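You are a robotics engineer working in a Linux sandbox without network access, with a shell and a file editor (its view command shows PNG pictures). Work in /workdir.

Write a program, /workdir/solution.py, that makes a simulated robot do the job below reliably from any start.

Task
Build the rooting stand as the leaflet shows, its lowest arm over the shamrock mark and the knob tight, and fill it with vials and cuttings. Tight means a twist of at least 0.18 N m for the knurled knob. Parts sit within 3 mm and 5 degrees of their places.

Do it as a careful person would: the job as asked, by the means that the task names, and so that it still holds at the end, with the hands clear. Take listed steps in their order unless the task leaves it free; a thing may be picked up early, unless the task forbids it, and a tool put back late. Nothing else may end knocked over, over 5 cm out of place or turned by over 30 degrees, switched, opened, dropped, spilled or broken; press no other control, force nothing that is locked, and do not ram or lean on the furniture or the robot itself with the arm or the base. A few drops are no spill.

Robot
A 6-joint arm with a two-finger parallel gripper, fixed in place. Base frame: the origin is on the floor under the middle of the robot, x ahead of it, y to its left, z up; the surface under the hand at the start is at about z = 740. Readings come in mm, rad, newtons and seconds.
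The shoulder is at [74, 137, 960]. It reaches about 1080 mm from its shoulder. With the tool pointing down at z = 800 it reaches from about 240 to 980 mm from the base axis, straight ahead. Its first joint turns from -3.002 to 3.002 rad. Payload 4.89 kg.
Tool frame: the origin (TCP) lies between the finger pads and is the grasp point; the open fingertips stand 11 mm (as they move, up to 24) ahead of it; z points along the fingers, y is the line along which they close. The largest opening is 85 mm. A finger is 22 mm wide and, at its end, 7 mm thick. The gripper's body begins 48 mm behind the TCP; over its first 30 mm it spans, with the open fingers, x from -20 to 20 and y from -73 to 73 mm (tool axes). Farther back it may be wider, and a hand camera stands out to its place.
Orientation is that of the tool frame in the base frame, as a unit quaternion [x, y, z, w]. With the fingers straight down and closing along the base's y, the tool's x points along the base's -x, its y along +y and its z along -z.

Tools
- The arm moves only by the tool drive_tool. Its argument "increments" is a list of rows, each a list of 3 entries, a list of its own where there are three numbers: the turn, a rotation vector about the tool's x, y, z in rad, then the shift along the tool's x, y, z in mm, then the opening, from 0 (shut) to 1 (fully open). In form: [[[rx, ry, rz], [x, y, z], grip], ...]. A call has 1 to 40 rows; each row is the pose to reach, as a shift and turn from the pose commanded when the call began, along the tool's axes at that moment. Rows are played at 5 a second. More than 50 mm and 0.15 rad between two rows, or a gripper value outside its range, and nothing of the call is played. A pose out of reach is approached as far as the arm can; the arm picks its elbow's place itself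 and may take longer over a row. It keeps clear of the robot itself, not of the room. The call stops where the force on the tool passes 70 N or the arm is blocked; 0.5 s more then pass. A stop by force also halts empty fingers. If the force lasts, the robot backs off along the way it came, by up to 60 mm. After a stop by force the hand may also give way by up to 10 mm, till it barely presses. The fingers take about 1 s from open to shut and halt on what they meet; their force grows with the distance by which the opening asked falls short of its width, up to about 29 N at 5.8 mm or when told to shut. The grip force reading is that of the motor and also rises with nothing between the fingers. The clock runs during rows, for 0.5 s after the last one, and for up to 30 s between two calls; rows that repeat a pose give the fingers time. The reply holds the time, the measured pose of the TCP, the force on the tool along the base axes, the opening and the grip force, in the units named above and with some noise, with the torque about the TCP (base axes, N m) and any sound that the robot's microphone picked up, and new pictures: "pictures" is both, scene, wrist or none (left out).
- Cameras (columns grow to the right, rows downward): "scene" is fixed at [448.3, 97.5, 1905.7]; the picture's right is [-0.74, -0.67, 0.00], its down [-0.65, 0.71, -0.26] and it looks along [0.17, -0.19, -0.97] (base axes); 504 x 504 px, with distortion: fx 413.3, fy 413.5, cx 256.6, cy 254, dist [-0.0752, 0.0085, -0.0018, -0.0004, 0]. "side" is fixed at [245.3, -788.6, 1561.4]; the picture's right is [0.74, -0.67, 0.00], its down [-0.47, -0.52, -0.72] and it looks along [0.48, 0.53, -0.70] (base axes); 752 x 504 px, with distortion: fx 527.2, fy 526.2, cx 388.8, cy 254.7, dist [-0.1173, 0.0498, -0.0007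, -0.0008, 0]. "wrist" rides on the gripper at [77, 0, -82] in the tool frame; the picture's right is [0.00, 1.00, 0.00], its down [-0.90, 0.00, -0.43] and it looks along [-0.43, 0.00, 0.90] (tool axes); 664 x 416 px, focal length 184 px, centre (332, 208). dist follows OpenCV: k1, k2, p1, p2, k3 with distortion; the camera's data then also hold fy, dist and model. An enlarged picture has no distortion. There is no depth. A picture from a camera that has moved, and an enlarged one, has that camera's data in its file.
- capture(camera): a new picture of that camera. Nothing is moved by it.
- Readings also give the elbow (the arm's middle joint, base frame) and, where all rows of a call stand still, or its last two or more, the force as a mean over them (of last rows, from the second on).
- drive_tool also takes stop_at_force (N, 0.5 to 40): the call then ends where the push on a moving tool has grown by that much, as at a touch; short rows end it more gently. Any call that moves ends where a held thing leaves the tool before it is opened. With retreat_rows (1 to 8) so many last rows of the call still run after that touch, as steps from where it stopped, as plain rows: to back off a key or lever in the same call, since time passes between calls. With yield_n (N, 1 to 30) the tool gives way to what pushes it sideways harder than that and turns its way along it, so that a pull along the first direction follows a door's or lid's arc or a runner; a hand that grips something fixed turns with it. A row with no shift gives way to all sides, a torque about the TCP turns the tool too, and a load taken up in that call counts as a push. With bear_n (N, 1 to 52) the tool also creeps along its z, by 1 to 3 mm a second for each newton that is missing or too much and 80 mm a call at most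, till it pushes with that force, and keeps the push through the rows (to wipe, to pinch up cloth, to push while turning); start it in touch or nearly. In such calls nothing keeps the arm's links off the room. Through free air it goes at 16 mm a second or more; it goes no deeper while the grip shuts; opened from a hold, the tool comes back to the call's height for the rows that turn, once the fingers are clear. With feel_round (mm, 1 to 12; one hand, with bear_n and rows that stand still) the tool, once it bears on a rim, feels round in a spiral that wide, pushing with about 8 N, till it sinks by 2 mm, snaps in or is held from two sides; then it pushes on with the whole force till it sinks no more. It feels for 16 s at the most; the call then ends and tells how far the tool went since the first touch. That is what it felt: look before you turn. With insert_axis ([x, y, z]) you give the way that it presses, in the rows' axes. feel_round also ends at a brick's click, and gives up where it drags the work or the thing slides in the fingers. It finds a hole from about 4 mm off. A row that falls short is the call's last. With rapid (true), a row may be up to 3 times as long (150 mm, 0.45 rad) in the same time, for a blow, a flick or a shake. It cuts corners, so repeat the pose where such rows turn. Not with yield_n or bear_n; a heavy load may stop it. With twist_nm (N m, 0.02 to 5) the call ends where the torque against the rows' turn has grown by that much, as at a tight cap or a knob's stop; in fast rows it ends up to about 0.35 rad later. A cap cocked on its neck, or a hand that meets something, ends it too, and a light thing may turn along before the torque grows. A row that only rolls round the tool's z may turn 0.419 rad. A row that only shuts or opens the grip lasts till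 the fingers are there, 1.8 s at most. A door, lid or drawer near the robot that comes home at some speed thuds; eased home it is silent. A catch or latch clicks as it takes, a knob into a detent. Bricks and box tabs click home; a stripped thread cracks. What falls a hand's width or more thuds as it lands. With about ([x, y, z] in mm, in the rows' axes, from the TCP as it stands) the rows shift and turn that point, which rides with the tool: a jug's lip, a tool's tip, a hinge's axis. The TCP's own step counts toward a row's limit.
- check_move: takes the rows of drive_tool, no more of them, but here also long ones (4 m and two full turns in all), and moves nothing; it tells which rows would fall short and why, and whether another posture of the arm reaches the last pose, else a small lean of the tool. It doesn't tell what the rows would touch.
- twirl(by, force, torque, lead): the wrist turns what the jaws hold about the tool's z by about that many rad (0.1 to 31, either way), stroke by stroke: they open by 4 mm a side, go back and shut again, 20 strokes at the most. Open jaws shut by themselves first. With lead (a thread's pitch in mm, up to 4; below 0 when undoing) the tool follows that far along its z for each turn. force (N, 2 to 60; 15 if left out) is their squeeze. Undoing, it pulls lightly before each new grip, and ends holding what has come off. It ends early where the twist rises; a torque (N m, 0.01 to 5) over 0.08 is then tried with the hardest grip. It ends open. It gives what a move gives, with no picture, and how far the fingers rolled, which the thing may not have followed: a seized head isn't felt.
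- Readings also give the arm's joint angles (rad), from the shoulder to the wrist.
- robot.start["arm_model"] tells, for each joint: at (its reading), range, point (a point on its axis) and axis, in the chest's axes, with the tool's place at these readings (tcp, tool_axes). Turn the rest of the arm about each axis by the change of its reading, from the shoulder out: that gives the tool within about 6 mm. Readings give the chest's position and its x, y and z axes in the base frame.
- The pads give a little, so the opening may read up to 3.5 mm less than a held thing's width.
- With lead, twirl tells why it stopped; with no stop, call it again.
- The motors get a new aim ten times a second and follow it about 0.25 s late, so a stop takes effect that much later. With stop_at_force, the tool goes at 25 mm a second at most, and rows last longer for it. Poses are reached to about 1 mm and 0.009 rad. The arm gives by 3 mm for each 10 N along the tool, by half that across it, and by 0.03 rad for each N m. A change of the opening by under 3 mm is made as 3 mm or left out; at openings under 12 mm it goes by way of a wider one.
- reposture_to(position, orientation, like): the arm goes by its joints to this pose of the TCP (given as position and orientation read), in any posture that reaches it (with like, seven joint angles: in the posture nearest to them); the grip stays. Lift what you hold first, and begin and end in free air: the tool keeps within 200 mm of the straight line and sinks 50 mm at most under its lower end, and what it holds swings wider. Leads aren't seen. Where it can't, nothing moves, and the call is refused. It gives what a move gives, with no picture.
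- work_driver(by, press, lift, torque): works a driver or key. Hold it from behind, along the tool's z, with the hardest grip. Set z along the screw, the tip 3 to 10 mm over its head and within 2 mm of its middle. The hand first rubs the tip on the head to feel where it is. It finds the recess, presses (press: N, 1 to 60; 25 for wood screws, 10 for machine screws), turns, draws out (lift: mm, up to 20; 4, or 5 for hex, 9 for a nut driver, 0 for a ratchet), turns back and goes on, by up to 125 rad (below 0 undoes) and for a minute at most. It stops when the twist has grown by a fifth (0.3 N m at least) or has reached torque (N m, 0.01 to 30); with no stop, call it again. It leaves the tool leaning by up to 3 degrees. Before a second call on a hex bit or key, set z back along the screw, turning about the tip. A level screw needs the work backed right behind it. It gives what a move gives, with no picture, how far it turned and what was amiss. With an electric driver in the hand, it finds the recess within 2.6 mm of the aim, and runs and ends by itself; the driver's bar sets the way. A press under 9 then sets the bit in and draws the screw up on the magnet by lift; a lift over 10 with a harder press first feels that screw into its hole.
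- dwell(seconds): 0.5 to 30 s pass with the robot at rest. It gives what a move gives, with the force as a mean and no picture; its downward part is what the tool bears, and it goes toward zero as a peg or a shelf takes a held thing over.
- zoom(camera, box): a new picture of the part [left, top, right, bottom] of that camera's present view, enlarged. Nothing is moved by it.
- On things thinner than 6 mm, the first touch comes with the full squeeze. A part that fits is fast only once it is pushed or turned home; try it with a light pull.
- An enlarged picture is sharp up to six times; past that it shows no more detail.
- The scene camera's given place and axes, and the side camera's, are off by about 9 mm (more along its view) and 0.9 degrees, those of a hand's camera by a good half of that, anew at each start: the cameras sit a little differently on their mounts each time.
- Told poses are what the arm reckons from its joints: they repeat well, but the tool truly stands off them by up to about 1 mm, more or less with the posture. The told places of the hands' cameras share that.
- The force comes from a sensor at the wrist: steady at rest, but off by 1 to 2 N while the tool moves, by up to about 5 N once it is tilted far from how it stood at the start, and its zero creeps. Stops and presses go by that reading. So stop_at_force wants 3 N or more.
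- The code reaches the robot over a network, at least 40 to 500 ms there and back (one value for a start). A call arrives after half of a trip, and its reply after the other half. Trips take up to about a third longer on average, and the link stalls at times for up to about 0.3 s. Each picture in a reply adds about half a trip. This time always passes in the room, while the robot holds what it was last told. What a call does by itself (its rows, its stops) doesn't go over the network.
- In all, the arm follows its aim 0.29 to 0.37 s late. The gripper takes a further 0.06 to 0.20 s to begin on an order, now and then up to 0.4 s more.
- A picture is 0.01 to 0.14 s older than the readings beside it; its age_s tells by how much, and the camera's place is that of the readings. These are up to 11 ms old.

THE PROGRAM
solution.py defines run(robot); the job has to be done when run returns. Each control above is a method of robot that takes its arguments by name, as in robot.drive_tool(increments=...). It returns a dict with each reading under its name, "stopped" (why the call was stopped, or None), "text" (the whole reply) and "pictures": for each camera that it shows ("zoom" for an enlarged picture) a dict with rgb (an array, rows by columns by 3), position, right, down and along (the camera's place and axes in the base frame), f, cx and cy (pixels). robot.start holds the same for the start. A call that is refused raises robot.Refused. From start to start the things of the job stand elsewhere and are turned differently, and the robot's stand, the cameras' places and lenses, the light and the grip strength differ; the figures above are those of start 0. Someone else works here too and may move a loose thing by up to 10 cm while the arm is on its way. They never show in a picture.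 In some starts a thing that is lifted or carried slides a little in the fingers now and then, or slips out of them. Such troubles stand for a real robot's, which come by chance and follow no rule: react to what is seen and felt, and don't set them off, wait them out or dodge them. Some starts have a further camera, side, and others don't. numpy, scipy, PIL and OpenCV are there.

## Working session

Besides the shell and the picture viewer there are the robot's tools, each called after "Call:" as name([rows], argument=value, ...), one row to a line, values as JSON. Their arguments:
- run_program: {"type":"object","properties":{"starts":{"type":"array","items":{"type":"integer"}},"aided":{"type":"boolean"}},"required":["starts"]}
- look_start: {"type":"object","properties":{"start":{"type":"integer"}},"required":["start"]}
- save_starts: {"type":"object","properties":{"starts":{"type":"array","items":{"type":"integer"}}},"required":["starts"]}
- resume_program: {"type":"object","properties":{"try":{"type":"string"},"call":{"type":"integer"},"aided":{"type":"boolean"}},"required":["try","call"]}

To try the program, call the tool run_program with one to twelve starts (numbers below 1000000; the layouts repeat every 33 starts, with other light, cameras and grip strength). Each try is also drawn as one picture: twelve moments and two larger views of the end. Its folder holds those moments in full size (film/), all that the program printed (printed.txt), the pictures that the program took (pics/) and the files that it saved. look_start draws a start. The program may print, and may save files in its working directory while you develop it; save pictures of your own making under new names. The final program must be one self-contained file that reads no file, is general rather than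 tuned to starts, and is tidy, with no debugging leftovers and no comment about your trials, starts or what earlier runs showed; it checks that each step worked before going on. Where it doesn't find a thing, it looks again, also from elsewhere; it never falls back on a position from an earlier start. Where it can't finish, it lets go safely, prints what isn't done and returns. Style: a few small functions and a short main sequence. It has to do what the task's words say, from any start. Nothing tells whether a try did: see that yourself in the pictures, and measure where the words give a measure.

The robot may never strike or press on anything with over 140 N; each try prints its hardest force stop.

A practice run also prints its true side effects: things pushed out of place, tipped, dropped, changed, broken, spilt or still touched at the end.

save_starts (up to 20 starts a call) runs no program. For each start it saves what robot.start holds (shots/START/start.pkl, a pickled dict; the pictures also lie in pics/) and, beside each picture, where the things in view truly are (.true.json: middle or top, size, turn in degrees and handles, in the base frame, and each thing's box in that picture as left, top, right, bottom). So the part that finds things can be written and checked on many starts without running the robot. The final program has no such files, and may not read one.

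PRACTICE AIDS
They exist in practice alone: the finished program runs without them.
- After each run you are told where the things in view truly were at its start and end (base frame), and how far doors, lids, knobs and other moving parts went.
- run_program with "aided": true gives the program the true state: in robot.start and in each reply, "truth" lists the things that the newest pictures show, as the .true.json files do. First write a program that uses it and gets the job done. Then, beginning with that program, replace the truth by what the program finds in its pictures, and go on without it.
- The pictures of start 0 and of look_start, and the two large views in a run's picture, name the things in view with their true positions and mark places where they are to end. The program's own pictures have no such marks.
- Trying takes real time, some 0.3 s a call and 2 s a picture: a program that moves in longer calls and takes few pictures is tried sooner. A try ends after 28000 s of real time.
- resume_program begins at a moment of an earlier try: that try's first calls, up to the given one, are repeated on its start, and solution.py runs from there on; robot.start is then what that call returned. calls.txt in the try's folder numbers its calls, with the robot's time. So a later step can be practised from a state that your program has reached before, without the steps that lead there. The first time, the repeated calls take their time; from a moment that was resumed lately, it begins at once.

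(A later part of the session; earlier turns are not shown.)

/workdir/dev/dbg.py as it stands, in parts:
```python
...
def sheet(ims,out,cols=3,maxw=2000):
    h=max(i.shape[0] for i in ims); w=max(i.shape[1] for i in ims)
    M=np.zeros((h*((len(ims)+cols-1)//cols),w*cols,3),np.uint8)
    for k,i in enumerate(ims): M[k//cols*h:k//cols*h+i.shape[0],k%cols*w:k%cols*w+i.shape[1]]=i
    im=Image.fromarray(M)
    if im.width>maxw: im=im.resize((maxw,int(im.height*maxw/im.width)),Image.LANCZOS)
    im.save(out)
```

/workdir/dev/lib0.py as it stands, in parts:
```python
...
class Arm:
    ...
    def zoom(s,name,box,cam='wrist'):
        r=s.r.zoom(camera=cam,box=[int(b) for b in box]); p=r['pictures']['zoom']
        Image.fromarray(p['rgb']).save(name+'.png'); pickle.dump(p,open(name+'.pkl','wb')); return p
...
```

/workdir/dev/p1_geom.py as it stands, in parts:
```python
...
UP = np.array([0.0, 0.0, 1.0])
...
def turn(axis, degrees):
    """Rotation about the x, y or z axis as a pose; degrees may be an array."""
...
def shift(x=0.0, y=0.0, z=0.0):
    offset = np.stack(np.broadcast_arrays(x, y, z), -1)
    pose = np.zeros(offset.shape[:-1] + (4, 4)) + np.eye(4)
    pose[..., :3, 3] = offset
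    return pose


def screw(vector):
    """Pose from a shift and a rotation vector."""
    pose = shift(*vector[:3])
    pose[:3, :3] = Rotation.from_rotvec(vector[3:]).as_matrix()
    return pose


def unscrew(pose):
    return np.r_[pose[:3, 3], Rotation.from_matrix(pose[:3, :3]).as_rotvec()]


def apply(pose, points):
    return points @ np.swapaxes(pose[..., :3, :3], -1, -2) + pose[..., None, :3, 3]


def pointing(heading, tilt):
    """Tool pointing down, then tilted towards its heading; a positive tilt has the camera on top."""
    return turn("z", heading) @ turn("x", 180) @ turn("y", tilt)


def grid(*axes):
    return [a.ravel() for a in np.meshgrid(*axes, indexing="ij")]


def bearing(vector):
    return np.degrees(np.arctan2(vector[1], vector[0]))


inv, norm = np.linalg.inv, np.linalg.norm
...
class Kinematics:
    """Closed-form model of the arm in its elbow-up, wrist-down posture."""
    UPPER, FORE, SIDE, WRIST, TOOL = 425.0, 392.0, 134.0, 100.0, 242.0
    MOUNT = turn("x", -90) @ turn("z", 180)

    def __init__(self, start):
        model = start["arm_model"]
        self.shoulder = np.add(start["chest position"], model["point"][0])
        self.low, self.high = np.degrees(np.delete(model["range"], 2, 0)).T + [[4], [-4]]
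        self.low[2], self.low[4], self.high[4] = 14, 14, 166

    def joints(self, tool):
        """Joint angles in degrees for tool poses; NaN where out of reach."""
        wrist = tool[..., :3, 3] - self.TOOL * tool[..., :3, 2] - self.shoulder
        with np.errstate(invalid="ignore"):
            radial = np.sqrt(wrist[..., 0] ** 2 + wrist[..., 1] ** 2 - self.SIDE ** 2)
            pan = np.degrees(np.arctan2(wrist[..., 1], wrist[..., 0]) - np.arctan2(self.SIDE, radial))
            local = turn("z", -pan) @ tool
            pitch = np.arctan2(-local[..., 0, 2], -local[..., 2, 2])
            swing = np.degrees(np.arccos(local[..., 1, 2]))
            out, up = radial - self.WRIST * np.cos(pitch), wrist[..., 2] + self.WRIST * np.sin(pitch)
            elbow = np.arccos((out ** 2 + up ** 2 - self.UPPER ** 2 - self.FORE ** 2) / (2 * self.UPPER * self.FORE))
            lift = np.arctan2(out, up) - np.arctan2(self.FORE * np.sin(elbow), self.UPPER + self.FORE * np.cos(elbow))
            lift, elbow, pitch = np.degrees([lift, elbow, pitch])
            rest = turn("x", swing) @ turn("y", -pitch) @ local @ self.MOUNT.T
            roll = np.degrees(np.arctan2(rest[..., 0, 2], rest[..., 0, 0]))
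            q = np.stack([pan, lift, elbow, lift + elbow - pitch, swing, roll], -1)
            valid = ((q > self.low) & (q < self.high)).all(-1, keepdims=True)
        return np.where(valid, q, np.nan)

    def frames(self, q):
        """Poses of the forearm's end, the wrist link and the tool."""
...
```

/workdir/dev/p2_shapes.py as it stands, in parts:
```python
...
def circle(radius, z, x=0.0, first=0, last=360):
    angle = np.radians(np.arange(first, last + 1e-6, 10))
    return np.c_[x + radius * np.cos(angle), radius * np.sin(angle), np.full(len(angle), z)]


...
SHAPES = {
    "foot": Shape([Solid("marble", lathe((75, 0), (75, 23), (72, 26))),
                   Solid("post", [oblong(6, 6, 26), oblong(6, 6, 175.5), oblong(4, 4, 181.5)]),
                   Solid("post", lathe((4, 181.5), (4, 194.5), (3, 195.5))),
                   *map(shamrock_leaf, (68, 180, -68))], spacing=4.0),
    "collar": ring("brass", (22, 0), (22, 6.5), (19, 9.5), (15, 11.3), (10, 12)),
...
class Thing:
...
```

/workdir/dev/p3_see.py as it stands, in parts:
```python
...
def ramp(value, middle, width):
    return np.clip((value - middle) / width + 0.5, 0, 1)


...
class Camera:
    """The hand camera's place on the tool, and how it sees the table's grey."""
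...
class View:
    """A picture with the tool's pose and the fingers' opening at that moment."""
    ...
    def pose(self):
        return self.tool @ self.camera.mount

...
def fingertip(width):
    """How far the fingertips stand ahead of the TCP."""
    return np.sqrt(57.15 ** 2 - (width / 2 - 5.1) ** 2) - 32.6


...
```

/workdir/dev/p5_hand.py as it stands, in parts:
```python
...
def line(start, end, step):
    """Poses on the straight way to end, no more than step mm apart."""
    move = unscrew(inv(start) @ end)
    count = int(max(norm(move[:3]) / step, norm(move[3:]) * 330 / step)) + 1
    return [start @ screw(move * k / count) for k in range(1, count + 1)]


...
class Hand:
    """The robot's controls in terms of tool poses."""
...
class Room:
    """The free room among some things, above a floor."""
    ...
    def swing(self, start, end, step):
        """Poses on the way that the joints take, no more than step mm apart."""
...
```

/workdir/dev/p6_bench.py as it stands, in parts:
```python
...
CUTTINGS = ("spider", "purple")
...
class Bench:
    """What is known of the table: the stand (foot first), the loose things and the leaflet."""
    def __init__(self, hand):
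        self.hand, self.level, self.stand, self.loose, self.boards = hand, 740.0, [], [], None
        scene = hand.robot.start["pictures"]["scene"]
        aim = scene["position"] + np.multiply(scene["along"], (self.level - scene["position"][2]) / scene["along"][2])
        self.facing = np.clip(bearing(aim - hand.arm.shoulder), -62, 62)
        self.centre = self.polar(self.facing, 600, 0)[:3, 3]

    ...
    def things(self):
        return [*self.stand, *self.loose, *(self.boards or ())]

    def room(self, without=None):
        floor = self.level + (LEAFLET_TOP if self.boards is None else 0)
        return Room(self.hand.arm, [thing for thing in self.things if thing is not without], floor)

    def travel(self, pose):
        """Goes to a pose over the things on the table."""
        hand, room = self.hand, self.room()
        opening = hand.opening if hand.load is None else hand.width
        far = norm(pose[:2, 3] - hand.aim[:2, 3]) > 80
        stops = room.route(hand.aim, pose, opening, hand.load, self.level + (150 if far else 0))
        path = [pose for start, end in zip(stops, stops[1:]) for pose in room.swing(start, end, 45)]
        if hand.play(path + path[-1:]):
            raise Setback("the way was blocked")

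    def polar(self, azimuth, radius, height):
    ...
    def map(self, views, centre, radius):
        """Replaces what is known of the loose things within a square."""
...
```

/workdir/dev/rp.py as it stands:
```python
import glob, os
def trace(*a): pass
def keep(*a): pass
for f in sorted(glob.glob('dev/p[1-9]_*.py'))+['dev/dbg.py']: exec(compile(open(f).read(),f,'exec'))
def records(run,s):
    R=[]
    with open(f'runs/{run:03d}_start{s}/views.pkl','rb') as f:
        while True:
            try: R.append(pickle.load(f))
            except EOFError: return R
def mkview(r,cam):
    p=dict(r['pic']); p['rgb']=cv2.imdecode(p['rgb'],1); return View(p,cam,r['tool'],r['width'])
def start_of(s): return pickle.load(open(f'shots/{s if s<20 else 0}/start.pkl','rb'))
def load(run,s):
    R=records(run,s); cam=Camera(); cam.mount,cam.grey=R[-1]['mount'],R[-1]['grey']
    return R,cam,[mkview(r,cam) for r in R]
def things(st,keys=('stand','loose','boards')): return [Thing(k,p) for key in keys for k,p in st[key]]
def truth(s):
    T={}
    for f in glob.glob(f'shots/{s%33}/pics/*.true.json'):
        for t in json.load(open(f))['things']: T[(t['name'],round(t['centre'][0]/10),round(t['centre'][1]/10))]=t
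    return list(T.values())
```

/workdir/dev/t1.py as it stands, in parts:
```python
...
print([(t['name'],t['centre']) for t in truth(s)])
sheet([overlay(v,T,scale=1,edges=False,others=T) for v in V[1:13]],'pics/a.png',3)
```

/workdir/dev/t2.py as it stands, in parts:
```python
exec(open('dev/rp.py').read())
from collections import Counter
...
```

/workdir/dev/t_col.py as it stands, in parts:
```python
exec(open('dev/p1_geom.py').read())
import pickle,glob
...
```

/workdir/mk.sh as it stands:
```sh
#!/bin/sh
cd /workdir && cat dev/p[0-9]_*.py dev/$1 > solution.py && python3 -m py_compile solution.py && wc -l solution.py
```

```bash
cd /workdir && head -c 3500 runs/011_start5/trace.txt; echo; tail -3 runs/011_start1/trace.txt; grep -h "map" runs/011_start{9,19}/trace.txt | tr -d '[]' | cut -c1-600
```

```text
   1 125 480 180 0 [[-2.0, 510.0] [-81.0, 483.0] [-153.0, 443.0] [-215.0, 393.0]] would fall short: row 8 (row 8: the arm would meet the robot's body; short by 29.0 mm and 0.105 rad; another posture of the arm reaches the last pose)
   1 125 800 180 0 [[-129.0, 731.0] [-222.0, 718.0] [-313.0, 693.0] [-399.0, 655.0]] every row is in reach
   1 125 480 90 50 [[46.0, 503.0] [-47.0, 480.0] [-135.0, 443.0] [-215.0, 393.0]] every row is in reach
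   2 110 700 270 50 [[22.0, 660.0] [-42.0, 666.0] [-109.0, 666.0] [-180.0, 658.0]] would fall short: row 11, 12 (row 11: joint 6 at its end (1 is at the shoulder); short by 19.0 mm and 1.588 rad; another posture of the arm reaches the last pose)
   2 -125 480 180 0 [[45.0, -497.0] [-48.0, -480.0] [-136.0, -445.0] [-215.0, -393.0]] would fall short: row 15, 16, 17 (row 15: the arm would meet the robot's body; short by 31.0 mm and 0.052 rad; no clear posture reaches the last pose from here; it does with the tool turned by [0.436, -0.297, 0.0] rad about the base axes)
   2 play 2 {} [420.50 440.10 1057.50] miss [0.0, 0.0, 0.0] [0.0, -0.0, -0.0] F [-0.2, 0.1, 0.1] w 85.10 t 1.90 None
   4 play 12 {} [531.20 91.50 1109.60] miss [-0.1, -0.11, 0.4] [0.01, -0.11, -0.02] F [0.0, -0.8, -0.2] w 85.10 t 5.00 None
   5 view 0
   7 play 10 {} [398.90 339.30 1109.80] miss [0.37, 0.21, 0.2] [0.11, 0.04, 0.08] F [0.2, -0.7, 0.1] w 85.10 t 8.00 None
   8 view 1
   9 play 10 {} [151.10 470.70 1110.00] miss [0.55, 0.29, 0.0] [-0.23, 0.1, -0.13] F [0.1, -0.4, 0.3] w 85.10 t 11.10 None
  11 view 2
  12 play 10 {} [-127.50 441.30 1109.90] miss [0.56, 0.07, 0.1] [-0.06, -0.1, -0.1] F [-0.3, -0.3, 0.1] w 85.10 t 14.20 None
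  13 view 3
  14 play 9 {} [-162.40 684.50 1110.30] miss [0.28, -0.1, -0.33] [-0.11, -0.02, 0.0] F [0.0, 0.5, -0.3] w 85.10 t 17.00 None
  16 view 4
  17 play 10 {} [122.30 716.80 1110.40] miss [0.45, 0.31, -0.44] [0.09, -0.19, -0.14] F [-0.2, 0.0, -0.2] w 85.10 t 20.00 None
  18 view 5
  19 play 10 {} [397.90 635.70 1109.70] miss [0.05, 0.01, 0.3] [-0.04, 0.17, -0.16] F [0.0, 0.1, -0.1] w 85.10 t 23.00 None
  20 view 6
  22 play 10 {} [619.00 453.10 1109.70] miss [0.38, 0.27, 0.27] [0.23, -0.14, -0.31] F [0.1, -0.1, -0.1] w 85.10 t 26.00 None
  23 view 7
  24 play 10 {} [751.80 198.30 1109.90] miss [0.25, -0.1, 0.08] [-0.12, 0.12, 0.12] F [0.9, 0.3, -0.1] w 85.10 t 29.00 None
  25 view 8
  28 play 23 {} [802.00 299.60 1109.80] miss [0.17, 0.3, 0.23] [0.18, 0.14, -0.24] F [-0.7, -0.7, 0.2] w 85.10 t 34.70 None
  29 view 9
  31 play 10 {} [653.90 535.70 1109.50] miss [0.02, -0.64, 0.51] [-0.02, 0.04, 0.11] F [0.1, -0.6, 0.0] w 85.10 t 37.70 None
  31 view 10
  33 play 10 {} [434.80 706.40 1110.20] miss [-0.02, -0.68, -0.21] [-0.04, 0.01, 0.06] F [0.0, 0.6, 0.5] w 85.10 t 40.70 None
  33 view 11
  35 play 10 {} [170.80 792.00 1110.20] miss [-0.08, -0.47, -0.22] [-0.07, -0.05, 0.01] F [0.3, 0.2, -0.4] w 85.10 t 43.60 None
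  36 view 12
  37 play 10 {} [-106.70 781.70 1110.00] miss [-0.54, -0.66, -0.1] [-0.03, -0.14, -0.14] F [0.3, 0.8, 0.1] w 85.10 t 46.60 None
  38 view 13
  48 play 17 {} [417.10 520.50 1042.00] miss [-0.02, 0.1, -0.26] [0.04, -0.11, 0.25] F [-0.7, 1.5, -0.9] w 85.10 t 52.60 None
  49 view 14
  51 play 11 {} [295.00 639.40 1058.90] miss [0.18, -0.55, -0.15] [0.14, 0.09, 0.24] F [0.9, 0.0, 0.0] w 85.10 t 55.80 None
  51 view 15
  53 play 9 {} [274.10 581.20 1051.80] miss [0.57, -0.67, 0.18] [0.03, 0.0, 0.09] F [-0.2, 0.0, 0.9] w 85.10 t 58.60 None
  53 view 16
  55 play 9 {} [326.80 549.30 1058
  54 play 15 {} [267.10 427.30 1058.40] miss [0.1, 0.55, 0.03] [-0.15, -0.21, 0.15] F [0.0, 0.3, -0.6] w 85.20 t 69.30 None
  55 view 18
  57 play 12 {} [104.10 426.00 1087.80] miss [37.76, 0.79, -27.69] [-1.04, -1.65, 0.53] F [0.2, 1.9, -0.5] w 85.20 t 72.20 None
 380 map foot 0.86 tall rack 0.96 low rack 0.87 spacer 0.89 vial 0.86 sleeve 0.86 vial 0.85 vial 0.85 vial 0.84 spacer 0.82 spacer 0.80 washer 0.78 collar 0.78 arm 0.77 arm 0.77 knob 0.76 arm 0.72 arm 0.70 spacer 0.51 spider 0.84 purple 0.83 purple 0.82 spider 0.56 leaflet 0.74
 379 map foot 0.89 tall rack 0.96 low rack 0.89 vial 0.89 vial 0.88 vial 0.88 vial 0.85 spacer 0.83 knob 0.83 sleeve 0.83 arm 0.79 spacer 0.79 washer 0.77 arm 0.77 spacer 0.74 collar 0.72 arm 0.70 arm 0.69 purple 0.86 purple 0.85 spider 0.85 spider 0.84 purple 0.52 leaflet 0.68
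```

```bash
cd /workdir && cat > dev/main_probe.py <<'E'
def run(robot):
    hand = Hand(robot); room = Room(hand.arm, [], 0); rng = np.random.default_rng(int(abs(hand.pose[0, 3]))); out = []
    S = hand.arm.shoulder
    while len(out) < 500:
        az, r, z = rng.uniform(-125, 125), 200 + 700 * rng.random() ** 2, rng.uniform(750, 1200)
        T = shift(*S[:2], z) @ turn("z", az) @ shift(r) @ pointing(rng.uniform(0, 360), rng.uniform(-60, 90))
        if np.isnan(hand.arm.joints(T)).any(): continue
        for step in (60, 90, 130, 200):
            P = room.swing(hand.aim, T, step)
            if len(P) <= 40: break
        rows = [[m[3:].tolist(), m[:3].tolist(), 1] for m in (unscrew(inv(hand.aim) @ p) for p in P)]
        try: out.append((P, robot.check_move(increments=rows)["text"]))
        except robot.Refused as e: out.append((P, 'refused ' + str(e)))
    pickle.dump(out, open('probe.pkl', 'wb'))
E
./mk.sh main_probe.py
```

```text
910 solution.py
```

Call:
run_program(starts=[0,6])

```text
start 0: the program ran to its end; ended at 157 s after 500 calls; force stops 0; side effects: none; picture: runs/012_start0/film.png
truly, at the start (base frame, mm): marble foot middle [727.0, -58.0, 838.0], turned -95.0 degrees; foot collar middle [753.0, 79.0, 746.0], turned -26.0 degrees; long sleeve middle [625.0, 235.0, 760.0], turned -159.0 degrees; oak arm middle [652.0, 379.0, 746.0], turned 49.0 degrees; spacer ring middle [653.0, -199.0, 748.0], turned -139.0 degrees; oak arm middle [651.0, 142.0, 746.0], turned 140.0 degrees; spacer ring middle [883.0, 138.0, 748.0], turned -52.0 degrees; oak arm middle [874.0, 286.0, 746.0], turned -114.0 degrees; spacer ring middle [808.0, 169.0, 748.0], turned 92.0 degrees; oak arm middle [837.0, 417.0, 746.0], turned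 165.0 degrees; top washer middle [861.0, 16.0, 744.0], turned -156.0 degrees; blue vial middle [871.0, -42.0, 776.0], turned 21.0 degrees; spider plantlet middle [715.0, -609.0, 753.0], turned -135.0 degrees; blue vial middle [558.0, -3.0, 776.0], turned -165.0 degrees; purple cutting middle [552.0, -123.0, 754.0], turned 36.0 degrees; blue vial middle [840.0, -181.0, 776.0], turned -146.0 degrees
truly, at the end (base frame, mm): marble foot middle [727.0, -58.0, 838.0], turned -95.0 degrees; foot collar middle [753.0, 79.0, 746.0], turned -26.0 degrees; long sleeve middle [625.0, 235.0, 760.0], turned -159.0 degrees; oak arm middle [652.0, 379.0, 746.0], turned 49.0 degrees; spacer ring middle [653.0, -199.0, 748.0], turned -139.0 degrees; oak arm middle [651.0, 142.0, 746.0], turned 140.0 degrees; spacer ring middle [883.0, 138.0, 748.0], turned -52.0 degrees; oak arm middle [874.0, 286.0, 746.0], turned -114.0 degrees; spacer ring middle [808.0, 169.0, 748.0], turned 92.0 degrees; oak arm middle [837.0, 417.0, 746.0], turned 165.0 degrees; top washer middle [861.0, 16.0, 744.0], turned -156.0 degrees; blue vial middle [871.0, -42.0, 776.0], turned 21.0 degrees; spider plantlet middle [715.0, -609.0, 753.0], turned -135.0 degrees; blue vial middle [558.0, -3.0, 776.0], turned -165.0 degrees; purple cutting middle [552.0, -123.0, 754.0], turned 36.0 degrees; blue vial middle [840.0, -181.0, 776.0], turned -146.0 degrees

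start 6: the program ran to its end; ended at 92 s after 500 calls; force stops 0; side effects: none; picture: runs/012_start6/film.png
truly, at the start (base frame, mm): marble foot middle [675.0, 276.0, 838.0], turned -89.0 degrees; foot collar middle [587.0, 112.0, 746.0], turned 84.0 degrees; long sleeve middle [843.0, 602.0, 760.0], turned 17.0 degrees; oak arm middle [544.0, 637.0, 746.0], turned -166.0 degrees; spacer ring middle [319.0, 404.0, 748.0], turned 102.0 degrees; oak arm middle [626.0, 406.0, 746.0], turned 158.0 degrees; spacer ring middle [744.0, 403.0, 748.0], turned -29.0 degrees; oak arm middle [664.0, 561.0, 746.0], turned 61.0 degrees; spacer ring middle [901.0, 529.0, 748.0], turned 146.0 degrees; oak arm middle [512.0, 350.0, 746.0], turned 112.0 degrees; top washer middle [521.0, 526.0, 744.0], turned 12.0 degrees; blue vial middle [436.0, 258.0, 776.0], turned 5.0 degrees; spider plantlet middle [293.0, -148.0, 754.0], turned 108.0 degrees; blue vial middle [582.0, 21.0, 776.0], turned -154.0 degrees; purple cutting middle [759.0, 188.0, 757.0], turned -170.0 degrees; blue vial middle [872.0, -53.0, 776.0], turned -81.0 degrees
truly, at the end (base frame, mm): marble foot middle [675.0, 276.0, 838.0], turned -89.0 degrees; foot collar middle [587.0, 112.0, 746.0], turned 84.0 degrees; long sleeve middle [843.0, 602.0, 760.0], turned 17.0 degrees; oak arm middle [544.0, 637.0, 746.0], turned -166.0 degrees; spacer ring middle [319.0, 404.0, 748.0], turned 102.0 degrees; oak arm middle [626.0, 406.0, 746.0], turned 158.0 degrees; spacer ring middle [744.0, 403.0, 748.0], turned -29.0 degrees; oak arm middle [664.0, 561.0, 746.0], turned 61.0 degrees; spacer ring middle [901.0, 529.0, 748.0], turned 146.0 degrees; oak arm middle [512.0, 350.0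, 746.0], turned 112.0 degrees; top washer middle [521.0, 526.0, 744.0], turned 12.0 degrees; blue vial middle [436.0, 258.0, 776.0], turned 5.0 degrees; spider plantlet middle [293.0, -148.0, 754.0], turned 108.0 degrees; blue vial middle [582.0, 21.0, 776.0], turned -154.0 degrees; purple cutting middle [759.0, 188.0, 757.0], turned -170.0 degrees; blue vial middle [872.0, -53.0, 776.0], turned -81.0 degrees
```

```bash
cd /workdir && cat > dev/t4.py <<'E'
exec(open('dev/rp.py').read())
import re
from collections import Counter
K=Kinematics(start_of(0)); good=[]; bad=[]; C=Counter()
for s in (0,6):
    for P,t in pickle.load(open(f'runs/012_start{s}/probe.pkl','rb')):
        m=re.search(r'\(row (\d+): ([^;]*);',t)
        if t.startswith('every'): good+=list(P); C['ok']+=1
        elif m: k=int(m[1])-1; good+=list(P[:k]); bad.append((m[2],P[k])); C[m[2]]+=1
        else: C[t[:50]]+=1
print(C)
good=np.array(good)
import matplotlib; matplotlib.use('Agg'); import matplotlib.pyplot as plt
fig,ax=plt.subplots(2,3,figsize=(16,10))
def feats(P):
    q=K.joints(P); f,l,t=K.frames(q); return q,f[:,:3,3],apply(P,np.array([[0,0,-242.]]))[:,0],P[:,:3,3]
for name,P,kw in [('ok',good,dict(s=2,c='0.7'))]+[(r[:30],np.array([p for w,p in bad if w==r]),dict(s=14)) for r in C if any(w==r for w,_ in bad)]:
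    q,f,w,t=feats(P)
    for a,(x,y),ti in zip(ax.ravel(),((t[:,0],t[:,1]),(w[:,0],w[:,1]),(f[:,0],f[:,1]),(q[:,0],q[:,1]),(q[:,3],q[:,4]),(q[:,2],q[:,3])),('tcp','wrist','fore','pan/lift','q4/q5','q3/q4')):
        a.scatter(x,y,label=name,**kw); a.set_title(ti); a.grid(True)
ax[0,0].legend(); plt.tight_layout(); plt.savefig('pics/a.png',dpi=85)
E
python3 dev/t4.py
```

```text
Counter({'ok': 705, "the arm would meet the robot's body": 181, 'joint 6 at its end (1 is at the shoulder)': 113, 'joint 3 at its end (1 is at the shoulder)': 1})Traceback (most recent call last):
  File "/workdir/dev/t4.py", line 13, in <module>
    import matplotlib; matplotlib.use('Agg'); import matplotlib.pyplot as plt
    ^^^^^^^^^^^^^^^^^
ModuleNotFoundError: No module named 'matplotlib'
```

```bash
cd /workdir && cat >> dev/dbg.py <<'E'
def scatter(sets,title='',size=480):
    im=np.full((size,size,3),255,np.uint8); A=np.vstack([np.c_[x,y] for x,y,c,r in sets]); A=A[~np.isnan(A).any(1)]; lo,hi=A.min(0),A.max(0)
    for k in range(2):
        st=10**np.floor(np.log10((hi[k]-lo[k])/2+1e-9)); st*=5 if (hi[k]-lo[k])/st>14 else 1
        for g in np.arange(np.ceil(lo[k]/st)*st,hi[k],st):
            u=int(20+(g-lo[k])/(hi[k]-lo[k])*(size-40))
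            if k==0: cv2.line(im,(u,0),(u,size),(225,225,225)); cv2.putText(im,'%g'%g,(u-10,size-4),0,.35,(0,0,0))
            else: cv2.line(im,(0,size-u),(size,size-u),(225,225,225)); cv2.putText(im,'%g'%g,(0,size-u),0,.35,(0,0,0))
    for x,y,c,r in sets:
        for p in (np.c_[x,y]-lo)/(hi-lo)*(size-40)+20:
            if not np.isnan(p).any(): cv2.circle(im,(int(p[0]),size-int(p[1])),r,c,-1)
    cv2.putText(im,title,(40,14),0,.5,(0,0,0)); return im
E
python3 - <<'E'
s=open('/workdir/dev/t4.py').read()
s=s[:s.index('import matplotlib')]+'''
def feats(P):
    q=K.joints(P); f,l,t=K.frames(q); f=f[:,:3,3]; w=apply(P,np.array([[0,0,-242.]]))[:,0]; t=P[:,:3,3]
    return ((t[:,0],t[:,1]),(w[:,0],w[:,1]),(f[:,0],f[:,1]),(q[:,0],q[:,1]),(q[:,3],q[:,4]),(q[:,0],q[:,5]))
G=[(feats(good),(170,170,170),1),(feats(np.array([p for w,p in bad if 'body' in w])),(255,0,0),2),(feats(np.array([p for w,p in bad if 'joint' in w])),(0,0,255),2)]
sheet([scatter([(*f[k],c,r) for f,c,r in G],ti) for k,ti in enumerate(('tcp','wrist','fore','pan/lift','q4/q5','pan/roll'))],'pics/a.png',3)
'''
open('/workdir/dev/t4.py','w').write(s)
E
python3 dev/t4.py
```

```text
Counter({'ok': 705, "the arm would meet the robot's body": 181, 'joint 6 at its end (1 is at the shoulder)': 113, 'joint 3 at its end (1 is at the shoulder)': 1})
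```

View /workdir/pics/a.png

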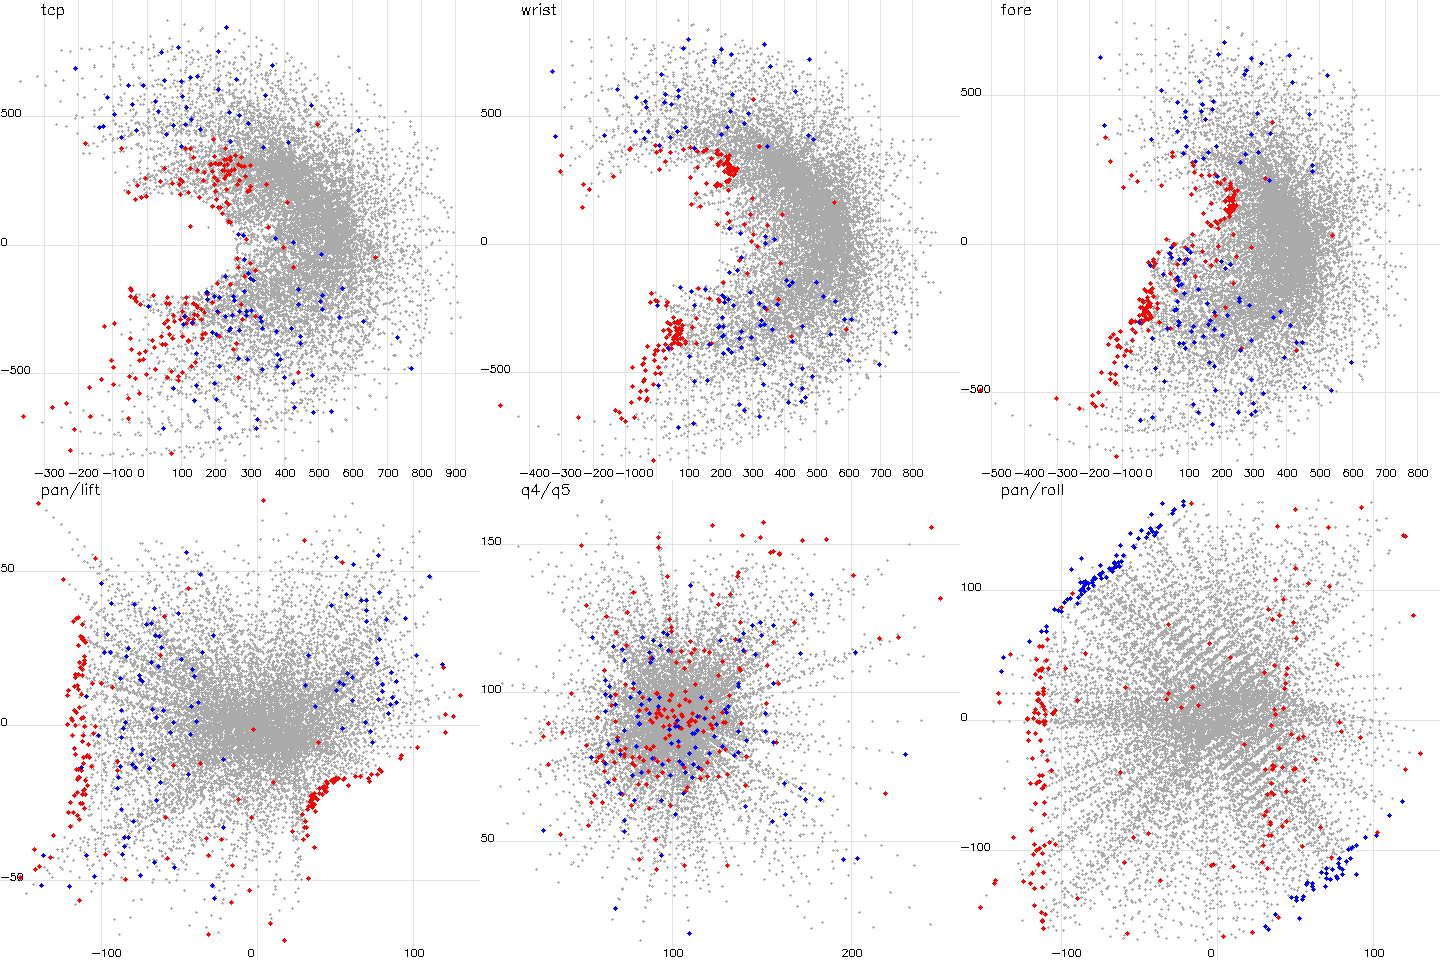

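```bash
cd /workdir && cat >> dev/t4.py <<'E'
def ok(P):
    q=K.joints(P); return (q[:,0]>-104)&(q[:,1]>np.interp(q[:,0],(20,30,45,80,110,125),(-45,-20,-13,-9,0,12)))
B=np.array([p for w,p in bad if 'body' in w or 'joint 3' in w]); B=B[ok(B)]
for p in B:
    print(K.joints(p).round(), p[:3,3].round(), 'cam',apply(p,np.array([[80,0,-90.]]))[0].round())
q=K.joints(good); print('good',ok(good).mean(), [(lo,(ok(good)&(q[:,4]>lo)).sum()) for lo in (130,140,145,150)],[(lo,(ok(good)&(q[:,3]>lo)).sum()) for lo in (160,170,180,200)],[(lo,(ok(good)&(q[:,2]>lo)).sum()) for lo in (130,140,145,150)])
E
python3 dev/t4.py
```

```text
Counter({'ok': 705, "the arm would meet the robot's body": 181, 'joint 6 at its end (1 is at the shoulder)': 113, 'joint 3 at its end (1 is at the shoulder)': 1})
[-90. -12. 153.  95.  73.  15.] [265. -54. 837.] cam [259. -69. 956.]
[-93.  12. 138. 135. 118.  97.] [  62. -322.  800.] cam [ 173. -349.  838.]
[-98. -41. 145.  87.  74.  40.] [ 243. -155.  935.] cam [ 271. -129. 1049.]
[ -60.   35.  121.  186.  152. -109.] [ 265. -515.  897.] cam [ 287. -466. 1005.]
[-101.   14.  141.  157.  117.   87.] [  16. -370.  804.] cam [ 127. -385.  848.]
[-44.  45. 102. 151. 158. -87.] [ 442. -497.  851.] cam [ 470. -451.  959.]
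[-60. -30. 151.  92.  72.  25.] [290.  24. 875.] cam [286.  38. 995.]
[ 54.  53. 102. 172. 151. -97.] [496. 471. 784.] cam [448. 474. 894.]
[  -3.   -1.  143.  160.  147. -111.] [426. -86. 981.] cam [ 421.  -51. 1096.]
[ -36.  -12.  140.  156.  148. -123.] [ 316. -277. 1072.] cam [ 330. -238. 1184.]
[   4.   73.   97.  244.  156. -166.] [665. -50. 773.] cam [628.  22. 862.]
[-24. -37. 128.  44. 100.  10.] [ 127.   72. 1059.] cam [ 147.   95. 1175.]
[-33. -36. 138.  71.  80.  16.] [238.  93. 968.] cam [ 225.  109. 1087.]
[  22.  -34.  111.   52.   82. -163.] [ 121.  206. 1143.] cam [ 232.  213. 1190.]
[ -58.  -43.  160.  123.   92. -164.] [266. -88. 864.] cam [ 285. -156.  962.]
[  10.  -18.  145.  155.  147. -112.] [ 397.  -10. 1059.] cam [ 366.   20. 1171.]
[-31. -42. 135.  62.  77.  20.] [ 219.  124. 1002.] cam [ 210.  138. 1121.]
[119.  19. 146. 126. 130. 142.] [-18. 184. 776.] cam [-136.  202.  765.]
[-54. -13. 127. 122. 156. -90.] [ 210. -355. 1129.] cam [ 242. -313. 1237.]
[110.  48.  16.  56. 119. -73.] [-208.  687. 1192.] cam [-183.  689. 1310.]
[  39.   -5.  100.   70.   85. -151.] [ 227.  333. 1089.] cam [ 334.  359. 1136.]
[  -4.  -29.  149.  139.  153. -112.] [ 317.  -99. 1065.] cam [ 312.  -52. 1176.]
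[ 30.  60. 147. 249. 132.  36.] [408. 166. 757.] cam [299. 213. 740.]
[-63.  23. 142. 136. 139. -40.] [ 146. -273.  787.] cam [ 173. -250.  902.]
[ -90.  -14.  160.  159.  103. -137.] [ 139. -270.  843.] cam [ 105. -303.  954.]
[-13. -24. 136.  67.  80.  12.] [190. 150. 965.] cam [ 200.  149. 1085.]
good 0.9715362411802437 [(130, np.int64(292)), (140, np.int64(85)), (145, np.int64(38)), (150, np.int64(16))] [(160, np.int64(369)), (170, np.int64(233)), (180, np.int64(139)), (200, np.int64(48))] [(130, np.int64(903)), (140, np.int64(272)), (145, np.int64(138)), (150, np.int64(62))]
```

```bash
cd /workdir && python3 - <<'E'
s=open('dev/p1_geom.py').read()
s=s.replace('''        self.low[2], self.low[4], self.high[4] = 14, 14, 166
''','''        self.low[[0, 2, 4]], self.high[[0, 2, 4]] = (-104, 14, 14), (120, 150, 143)
''')
s=s.replace('''"""Joint angles in degrees for tool poses; NaN where out of reach."""''','''"""Joint angles in degrees for tool poses; NaN where out of reach or too near the robot's body."""''')
s=s.replace('''            valid = ((q > self.low) & (q < self.high)).all(-1, keepdims=True)
        return np.where(valid, q, np.nan)
''','''            valid = ((q > self.low) & (q < self.high)).all(-1) & (lift > np.interp(pan, *self.LEAST_LIFT))
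        valid &= norm(tool[..., :2, 3] - self.shoulder[:2], axis=-1) > 235
        return np.where(valid[..., None], q, np.nan)

    def strain(self, q):
        """A cost that grows as joints near their ends."""
        return (np.clip(1 - np.minimum(q - self.low, self.high - q) / 20, 0, 1) ** 2).sum(-1)
''')
s=s.replace('''    MOUNT = turn("x", -90) @ turn("z", 180)
''','''    MOUNT = turn("x", -90) @ turn("z", 180)
    LEAST_LIFT = ((20, 30, 45, 80, 110, 125), (-45, -20, -13, -9, 0, 12))
''')
open('dev/p1_geom.py','w').write(s)
E
cat > dev/p5_hand.py <<'E'


# ---------------------------------------------------------------- moving

OPEN = 85.0


class Setback(Exception):
    """A step went wrong in a way that a fresh look and another try may mend."""


def line(start, end, step):
    """Poses on the straight way to end, no more than step mm apart."""
    move = unscrew(inv(start) @ end)
    count = int(max(norm(move[:3]) / step, norm(move[3:]) * 330 / step)) + 1
    return [start @ screw(move * k / count) for k in range(1, count + 1)]


def hand_spheres(opening):
    """The hand as spheres (x, y, z, radius) in the tool frame, with a little to spare except at the pads."""
    tip, half = fingertip(opening), opening / 2
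    finger = [(x, half + 3.5, tip - back, 3.5) for x in (-8, 0, 8) for back in (3, 9, 16, 23, 30)]
    finger += [(x, half + out, tip - back, 8) for x in (-7, 7) for out, back in ((8, 30), (9, 40), (17, 44), (24, 52))]
    finger += [(x, half * share + 12, tip * share - 77 + 32 * share, 9) for x in (-12, 12) for share in (0.3, 0.6, 0.85)]
    finger += [(0, 0.6 * half + 38, 0.5 * tip - 58, 16), (0, 58, -70 - half / 3, 16), (0, 36, -82, 22)]
    body = [(0, 0, z, 42) for z in (-105, -130, -155)] + [(0, 0, z, 54) for z in (-190, -228, -262)]
    body += [(80, 0, -90, 25), (52, 0, -106, 22)] + [(-47, y, z, 20) for y in (-8, 8) for z in (-77, -103)]
    return np.array(finger + [(x, -y, z, r) for x, y, z, r in finger] + body)


FOREARM = np.array([(0, 7, z, 58) for z in range(-360, 1, 40)] + [(0, 55, 0, 56), (0, -15, 0, 56)]
                   + [(0, y, -392, 75) for y in (0, 70, 140)])
WRIST = np.array([(-15, 0, 0, 55), (25, 0, 0, 55), (60, 0, 0, 50), (0, -40, 0, 54)])


class Hand:
    """The robot's controls in terms of tool poses. The load is the held thing, posed in the tool frame."""

    def __init__(self, robot):
        self.robot, self.arm, self.camera = robot, Kinematics(robot.start), Camera()
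        self.opening, self.load = OPEN, None
        self.note(robot.start)

    def note(self, reply):
        self.pose = screw(np.r_[reply["position"], Rotation.from_quat(reply["orientation"]).as_rotvec()])
        self.width, self.force = reply["width"], np.array(reply["force"])
        return reply

    @property
    def held(self):
        """The load in the base frame, as a list of one thing or none."""
        return [Thing(self.load.kind, self.pose @ self.load.pose)] if self.load else []

    def play(self, poses, **options):
        """Drives through poses; returns why it was stopped, or None."""
        while len(poses):
            moves = [unscrew(inv(self.pose) @ pose) for pose in poses[:40]]
            moves = moves[:1] + list(itertools.takewhile(lambda move: norm(move[3:]) < 2.5, moves[1:]))
            rows = [[move[3:].tolist(), move[:3].tolist(), self.opening / OPEN] for move in moves]
            reply = self.note(self.robot.drive_tool(increments=rows, **options))
            miss, poses = unscrew(inv(poses[len(rows) - 1]) @ self.pose), poses[len(rows):]
            trace("  play", len(rows), *options.values(), reply["position"], "miss", miss[:3], np.degrees(miss[3:]), "F", self.force, "T", reply["wrist_torque"], "w", self.width, "t", reply["clock"], reply["stopped"] or "", reply.get("sound") or "")  # dev
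            if self.load and self.width < 0.5 * HOLDS[self.load.kind].width:
                self.load = None
                raise Setback("it slipped out")
            if reply["stopped"] or norm(miss[:3]) > 4 or norm(miss[3:]) > 0.03:
                return reply["stopped"] or "fell short"
        return None

    def glide(self, path):
        if self.play([*path, path[-1], path[-1]]):
            raise Setback("the way was blocked")

    def move(self, *poses, step=30):
        """Straight moves through free air."""
        self.glide([pose for start, end in zip((self.pose, *poses), poses) for pose in line(start, end, step)])

    def feel(self, pose, step, force):
        """A straight move that ends at a touch; returns whether it did."""
        return bool(self.play(line(self.pose, pose, step), stop_at_force=force))

    def set_fingers(self, opening):
        self.opening = opening
        self.play([self.pose] * 3)

    def shoot(self, centre=None, radius=None):
        """A view of a ball of some radius, or else of all that lies ahead of the fingers."""
        box = np.array([132.0, 0, 532, 250])
        if centre is not None:
            local = apply(inv(self.pose @ self.camera.mount), centre)[0]
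            distance, focal = norm(local), self.robot.start["pictures"]["wrist"]["f"]
            half = np.clip(focal * radius * distance / max(local[2], 1) ** 2, 35, 208) * np.array([664 / 416, 1])
            middle = np.clip(focal * local[:2] / max(local[2], 1) + (332, 208), half, (664, 416) - half)
            box = np.r_[middle - half, middle + half]
        picture = self.robot.zoom(camera="wrist", box=box.tolist())["pictures"]["zoom"]
        keep(picture, self)  # dev
        return View(picture, self.camera, self.pose, self.width)


class Room:
    """The free room among some things, above a floor."""

    def __init__(self, arm, things, floor):
        self.arm, self.floor = arm, floor
        self.tree = cKDTree(np.vstack([thing.cloud for thing in things] + [np.zeros((1, 3))]))

    def gaps(self, tools, opening, load=None):
        """For tool poses: the least gap (negative where blocked or out of reach), and how awkward each is."""
        angles, hand = self.arm.joints(tools), hand_spheres(opening)
        if load is not None:
            points = np.unique((load.cloud / 8).round(), axis=0) * 8
            hand = np.vstack([hand, np.insert(points, 3, 5, axis=1)])
        heights = tools[:, 2, :3] @ hand[:, :3].T + tools[:, 2, 3:] - hand[:, 3] - self.floor
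        least, cost = np.where(np.isnan(angles[:, 0]), -99, heights.min(1)), np.zeros(len(tools))
        free = least > 0
        if free.any():
            parts = (FOREARM, WRIST, hand)
            centres = np.hstack([apply(frame, part[:, :3]) for frame, part in zip(self.arm.frames(angles[free]), parts)])
            gaps = np.minimum(self.tree.query(centres, distance_upper_bound=110)[0], centres[..., 2] - self.floor)
            gaps -= np.vstack(parts)[:, 3]
            least[free] = gaps.min(1)
            wanted = np.clip(2 * np.vstack(parts)[:, 3], 5, 30)
            cost[free] = (np.clip(1 - gaps / wanted, 0, 2) ** 3).sum(1) + 2 * self.arm.strain(angles[free])
        return least, cost

    def cost(self, stages):
        """How awkward tool poses are, summed over stages of (poses, opening); infinite where blocked."""
        total = np.zeros(len(stages[0][0]))
        for tools, opening in stages:
            alive = np.isfinite(total)
            least, cost = self.gaps(tools[alive], opening)
            total[alive] += np.where(least > 0.3, cost / len(stages), np.inf)
        return total

    def swing(self, start, end, step):
        """Poses on the way that the joints take, no more than step mm apart."""
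        ends = self.arm.joints(np.array([start, end]))
        if np.isnan(ends).any():
            return np.array(line(start, end, step))
        poses = self.arm.frames(np.linspace(*ends, 200))[2]
        moves = inv(poses[:-1]) @ poses[1:]
        way = np.maximum(norm(moves[:, :3, 3], axis=1), 330 * Rotation.from_matrix(moves[:, :3, :3]).magnitude())
        way = np.r_[0, np.cumsum(way + 1e-9)]
        shares = np.interp(np.linspace(0, way[-1], int(way[-1] / step) + 2), way, np.linspace(0, 1, 200))[1:]
        return self.arm.frames(ends[0] + np.outer(shares, ends[1] - ends[0]))[2]

    def route(self, start, end, opening, load, headroom):
        """Way points from start to end that keep well clear, crossing no lower than headroom."""
        def lifted(pose, height):
            rise = max(height - pose[2, 3], 0)
            inward = (self.arm.shoulder - pose[:3, 3]) * (1, 1, 0)
            options = [shift(*rise * UP + share * inward) @ pose for share in (0, 0.05, -0.1, 0.1, -0.2, 0.2, 0.3)]
            return next((option for option in options if not np.isnan(self.arm.joints(option)).any()), pose)

        best, best_gap = None, 0
        wanted = min(25, 0.9 * self.gaps(np.array([start, end]), opening, load)[0].min())
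        for height in range(int(headroom), int(headroom) + 400, 50):
            stops = [start, lifted(start, height), lifted(end, height), end]
            path = np.vstack([self.swing(a, b, 10) for a, b in zip(stops, stops[1:])])
            gaps = self.gaps(path, opening, load)[0]
            away = np.minimum(*(norm(path[:, :3, 3] - pose[:3, 3], axis=1) for pose in (start, end)))
            gap = (gaps - np.minimum(25, wanted + 0.1 * away)).min()
            if gap >= 0:
                return stops
            if gaps[away > 15].min(initial=99) > best_gap:
                best, best_gap = stops, gaps[away > 15].min(initial=99)
        if best is None:
            raise Setback("there is no free way")
        return best
E
cat > dev/p7_plan.py <<'E'


# ---------------------------------------------------------------- choosing grips

SPARE = 14.0
BACK = 45.0


def pad_chord(grip, width, wall):
    """How much of the wall's line of contact is sure to lie on the pads."""
    heights = np.arange(wall[0], wall[1], 0.25)
    lines = np.stack(np.broadcast_arrays(np.array([[-1.0], [1.0]]), 0, heights), -1)
    x, _, z = np.moveaxis(apply(inv(grip), lines), -1, 0)
    return 0.25 * ((abs(x) < 11) & (z < fingertip(width)) & (z > fingertip(width) - 36)).all(0).sum()


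class Hold:
    """The grips for a kind of thing, as tool poses in its frame, and the turns that leave the thing the same."""

    def __init__(self, kind, width, wall, heights, reversible=False):
        self.width, shape = width, SHAPES[kind]
        self.turns = turn("z", np.arange(0, 360, 10) if kind != "arm" else np.zeros(1))
        if reversible:
            self.turns = np.vstack([self.turns, self.turns @ shift(z=shape.high[2]) @ turn("x", 180)])
        own, spheres, options = cKDTree(shape.cloud), hand_spheres(width), []
        for tilt, height, depth in itertools.product(range(-126, 127, 9), heights, (0, -3, -6, 4)):
            side = 1 if tilt >= 0 else -1
            corner = shift(side * (min(0.23 * (abs(tilt) - 48), 9) + depth), 0, height)
            grip = corner @ pointing(0, tilt) @ shift(11 * side, 0, -fingertip(width))
            chord = pad_chord(grip, width, wall)
            if kind == "arm" and depth == 0:
                options += [(shift(place) @ turn("z", way) @ grip, place / 50 + abs(tilt) / 100)
                            for place in (0, 15, 30, 45, 60) for way in (0, 180)]
            elif kind != "arm" and chord >= 3:
                options.append((grip, 8 / min(chord, 12) + abs(depth) / 10))
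        self.grips, self.costs = map(np.array, zip(*options))
        squeeze = spheres[:, 3] - own.query(apply(self.grips, spheres[:, :3]))[0]
        self.costs += np.clip(squeeze - 0.7, 0, None).sum(1) / 3


HOLDS = {hold[0]: Hold(*hold) for hold in (
    ("collar", 44, (0, 6.5), [1.5]), ("washer", 32, (1, 8), [1.5], True), ("spacer", 28, (1, 15), [3], True),
    ("sleeve", 28, (1, 39), [12, 24], True), ("knob", 30.6, (0, 17), [4]), ("arm", 35.4, (0, 12), [1.5], True),
    ("vial", 30, (60, 72), [62]), ("spider", 26, (0, 13.5), [2]), ("purple", 26, (0, 13.5), [2]))}


class Step:
    """A thing to put on the stand: its seat on a host, and how far above the seat it comes free."""

    def __init__(self, kind, host, seat, way):
        self.kind, self.host, self.seat, self.way, self.thing = kind, host, seat, way, None

    @property
    def target(self):
        return self.host.thing.pose @ self.seat


def raised(poses, height):
    return shift(z=height) @ poses


def backed(poses, way=BACK):
    return poses @ shift(z=-way)


def level_spin(thing):
    """Spins a round thing's frame about its axis so that its y axis lies level."""
    if thing.kind != "arm":
        thing.pose = thing.pose @ turn("z", bearing(thing.pose[2, :2]))


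def pick_options(bench, thing):
    """Tool poses for taking a thing, by turn and grip, and their costs."""
    hold, room = HOLDS[thing.kind], bench.room(without=thing)
    level_spin(thing)
    tools = (thing.pose @ hold.turns[:, None] @ hold.grips).reshape(-1, 4, 4)
    stages = [(tools, hold.width)] + [(backed(tools, way), hold.width + SPARE) for way in (0, 15, 30, BACK)]
    costs = room.cost(stages + [(raised(tools, height), hold.width) for height in (20, BACK)])
    return tools.reshape(-1, len(hold.grips), 4, 4), (costs + bench.distrust(tools)).reshape(-1, len(hold.grips))


def place_options(bench, step, grips):
    """Tool poses for seating a thing that is held in these grips, by turn and grip, and their costs."""
    hold = HOLDS[step.kind]
    tools = (step.target @ hold.turns[:, None] @ grips).reshape(-1, 4, 4)
    stages = [(raised(tools, height), hold.width) for height in np.linspace(0, step.way + 15, 6)]
    costs = bench.room().cost(stages + [(backed(tools, way), hold.width + SPARE) for way in (0, 20, BACK)])
    costs += np.where(tools[:, 2, 2] > 0.1, np.inf, bench.distrust(tools))
    if step.kind == "knob":
        costs[norm(tools[:, :2, 3] - step.target[:2, 3], axis=1) + 50 * (1 + tools[:, 2, 2]) > 0.5] = np.inf
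    return tools.reshape(-1, len(grips), 4, 4), costs.reshape(-1, len(grips))


DETOUR = 12.0


def choose_pick(bench, step):
    """The best loose thing for a step and the tool pose that takes it; a grip that needs a regrip costs a detour."""
    hold, choices = HOLDS[step.kind], []
    placing = np.minimum(place_options(bench, step, hold.grips)[1].min(0), DETOUR)
    for thing in bench.loose:
        if thing.kind == step.kind:
            tools, costs = pick_options(bench, thing)
            costs = costs + hold.costs + placing + 20 * max(0.7 - thing.support, 0)
            best = np.unravel_index(costs.argmin(), costs.shape)
            choices.append((costs[best], thing, tools[best]))
            trace("option", thing.kind, thing.middle.round(), "cost", costs[best], "grip", hold.costs[best[1]], "place", placing[best[1]], "tilt", np.degrees(np.arccos(-hold.grips[best[1], 2, 2])) * np.sign(hold.grips[best[1], 2, 0]), "at", hold.grips[best[1], :3, 3].round())  # dev
    return min(choices, key=lambda choice: choice[0], default=(np.inf, None, None))
E
python3 - <<'E'
s=open('/workdir/dev/p6_bench.py').read()
s=s.replace('hand.aim','hand.pose')
s=s.replace('''        path = [pose for start, end in zip(stops, stops[1:]) for pose in room.swing(start, end, 45)]
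        if hand.play(path + path[-1:]):
            raise Setback("the way was blocked")
''','''        hand.glide([pose for start, end in zip(stops, stops[1:]) for pose in room.swing(start, end, 45)])
''')
s=s.replace('''    def travel(self, pose):''','''    def distrust(self, tools):
        """A cost for tool poses near those that have failed."""
        total = np.zeros(len(tools))
        for pose in self.failed:
            near = norm(tools[:, :3, 3] - pose[:3, 3], axis=1) < 25
            total += 2.0 * near * ramp((tools[:, :3, :3] * pose[:3, :3]).sum((1, 2)), 2.8, 0.3)
        return total

    def travel(self, pose):''')
s=s.replace("        scene = hand.robot","        self.failed = []\n        scene = hand.robot")
open('/workdir/dev/p6_bench.py','w').write(s)
E
cat > dev/t5.py <<'E'
exec(open('dev/rp.py').read())
class FakeRobot: pass
def fake_bench(run,s,rec=-1):
    R=records(run,s); rb=FakeRobot(); rb.start=start_of(s); b=Bench(Hand(rb)); st=R[rec]['state']
    b.level=st['level']; b.stand,b.loose,b.boards=(things(st,(k,)) for k in ('stand','loose','boards'))
    for t in b.things: t.support=.8
    return b
STACK=[("collar",26,0),("sleeve",38,0),("arm",78,0),("spacer",90,0),("arm",106,90),("spacer",118,0),("arm",134,180),("spacer",146,0),("arm",162,270),("washer",174,0),("knob",183,0)]
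def mksteps(foot):
    base=Step('foot',None,None,0); base.thing=foot
    st=[Step(k,base,shift(z=h)@turn('z',y),195.5-h) for k,h,y in STACK]
    vi=[Step('vial',a,shift(75,0,-48),60) for a in st if a.kind=='arm']
    return st+vi+[Step(k,v,shift(z=72),33) for k,v in zip(CUTTINGS*2,vi)]
if len(sys.argv)>1 and sys.argv[0].endswith('t5.py'):
  print({k:len(h.grips) for k,h in HOLDS.items()})
  for a in sys.argv[1:]:
    run,s=map(int,a.split(':')); b=fake_bench(run,s); out=[]; t0=time.time()
    for step in mksteps(b.stand[0]):
        log=[]; trace=lambda *a: log.append(a)
        c,t,tool=choose_pick(b,step)
        if t is None: out.append(step.kind+':none'); step.thing=Thing(step.kind,step.target); continue
        l=min(log,key=lambda a:a[4])
        out.append('%s %.1f/%.1f t%d%s'%(step.kind[:3],c,l[8],l[10],(' r%d'%norm(t.middle[:2]-(60,0)) if c>8 else '')))
        b.loose.remove(t); step.thing=Thing(step.kind,step.target); b.stand.append(step.thing)
    print(s,'%ds'%(time.time()-t0),' | '.join(out),flush=True)
E
python3 dev/t5.py 10:0 11:3
```

```text
{'collar': 68, 'washer': 86, 'spacer': 116, 'sleeve': 232, 'knob': 116, 'arm': 290, 'vial': 110, 'spider': 116, 'purple': 116}
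0 236s col 3.3/0.6 t-45 | sle 0.7/0.0 t63 | arm 0.7/0.2 t36 | spa 0.9/0.1 t45 | arm 0.5/0.1 t26 | spa 0.9/0.1 t45 | arm 0.4/0.0 t18 | spa 0.9/0.0 t45 | arm 0.4/0.0 t18 | was 2.1/0.1 t-26 | kno 0.8/0.0 t0 | via 1.0/0.1 t-45 | via 1.0/0.0 t-45 | via 1.0/0.1 t45 | via 1.1/0.1 t8 | spi 1.0/0.1 t63 | pur 0.9/0.1 t81 | spi 12.7/12.0 t-117 r898 | pur 12.7/12.0 t-108 r975
3 248s col 3.1/0.3 t54 | sle 0.8/0.1 t-126 | arm 0.7/0.2 t36 | spa 0.9/0.1 t45 | arm 0.5/0.1 t26 | spa 0.9/0.1 t45 | arm 0.4/0.0 t18 | spa 0.9/0.0 t45 | arm 0.4/0.0 t-18 | was 1.9/0.1 t45 | kno 0.9/0.0 t0 | via 1.0/0.1 t45 | via 1.0/0.0 t45 | via 1.0/0.1 t45 | via 1.0/0.0 t45 | spi 1.1/0.1 t-72 | pur 1.3/0.2 t90 | spi 12.8/12.0 t126 r944 | pur 14.2/12.0 t-99 r708
```

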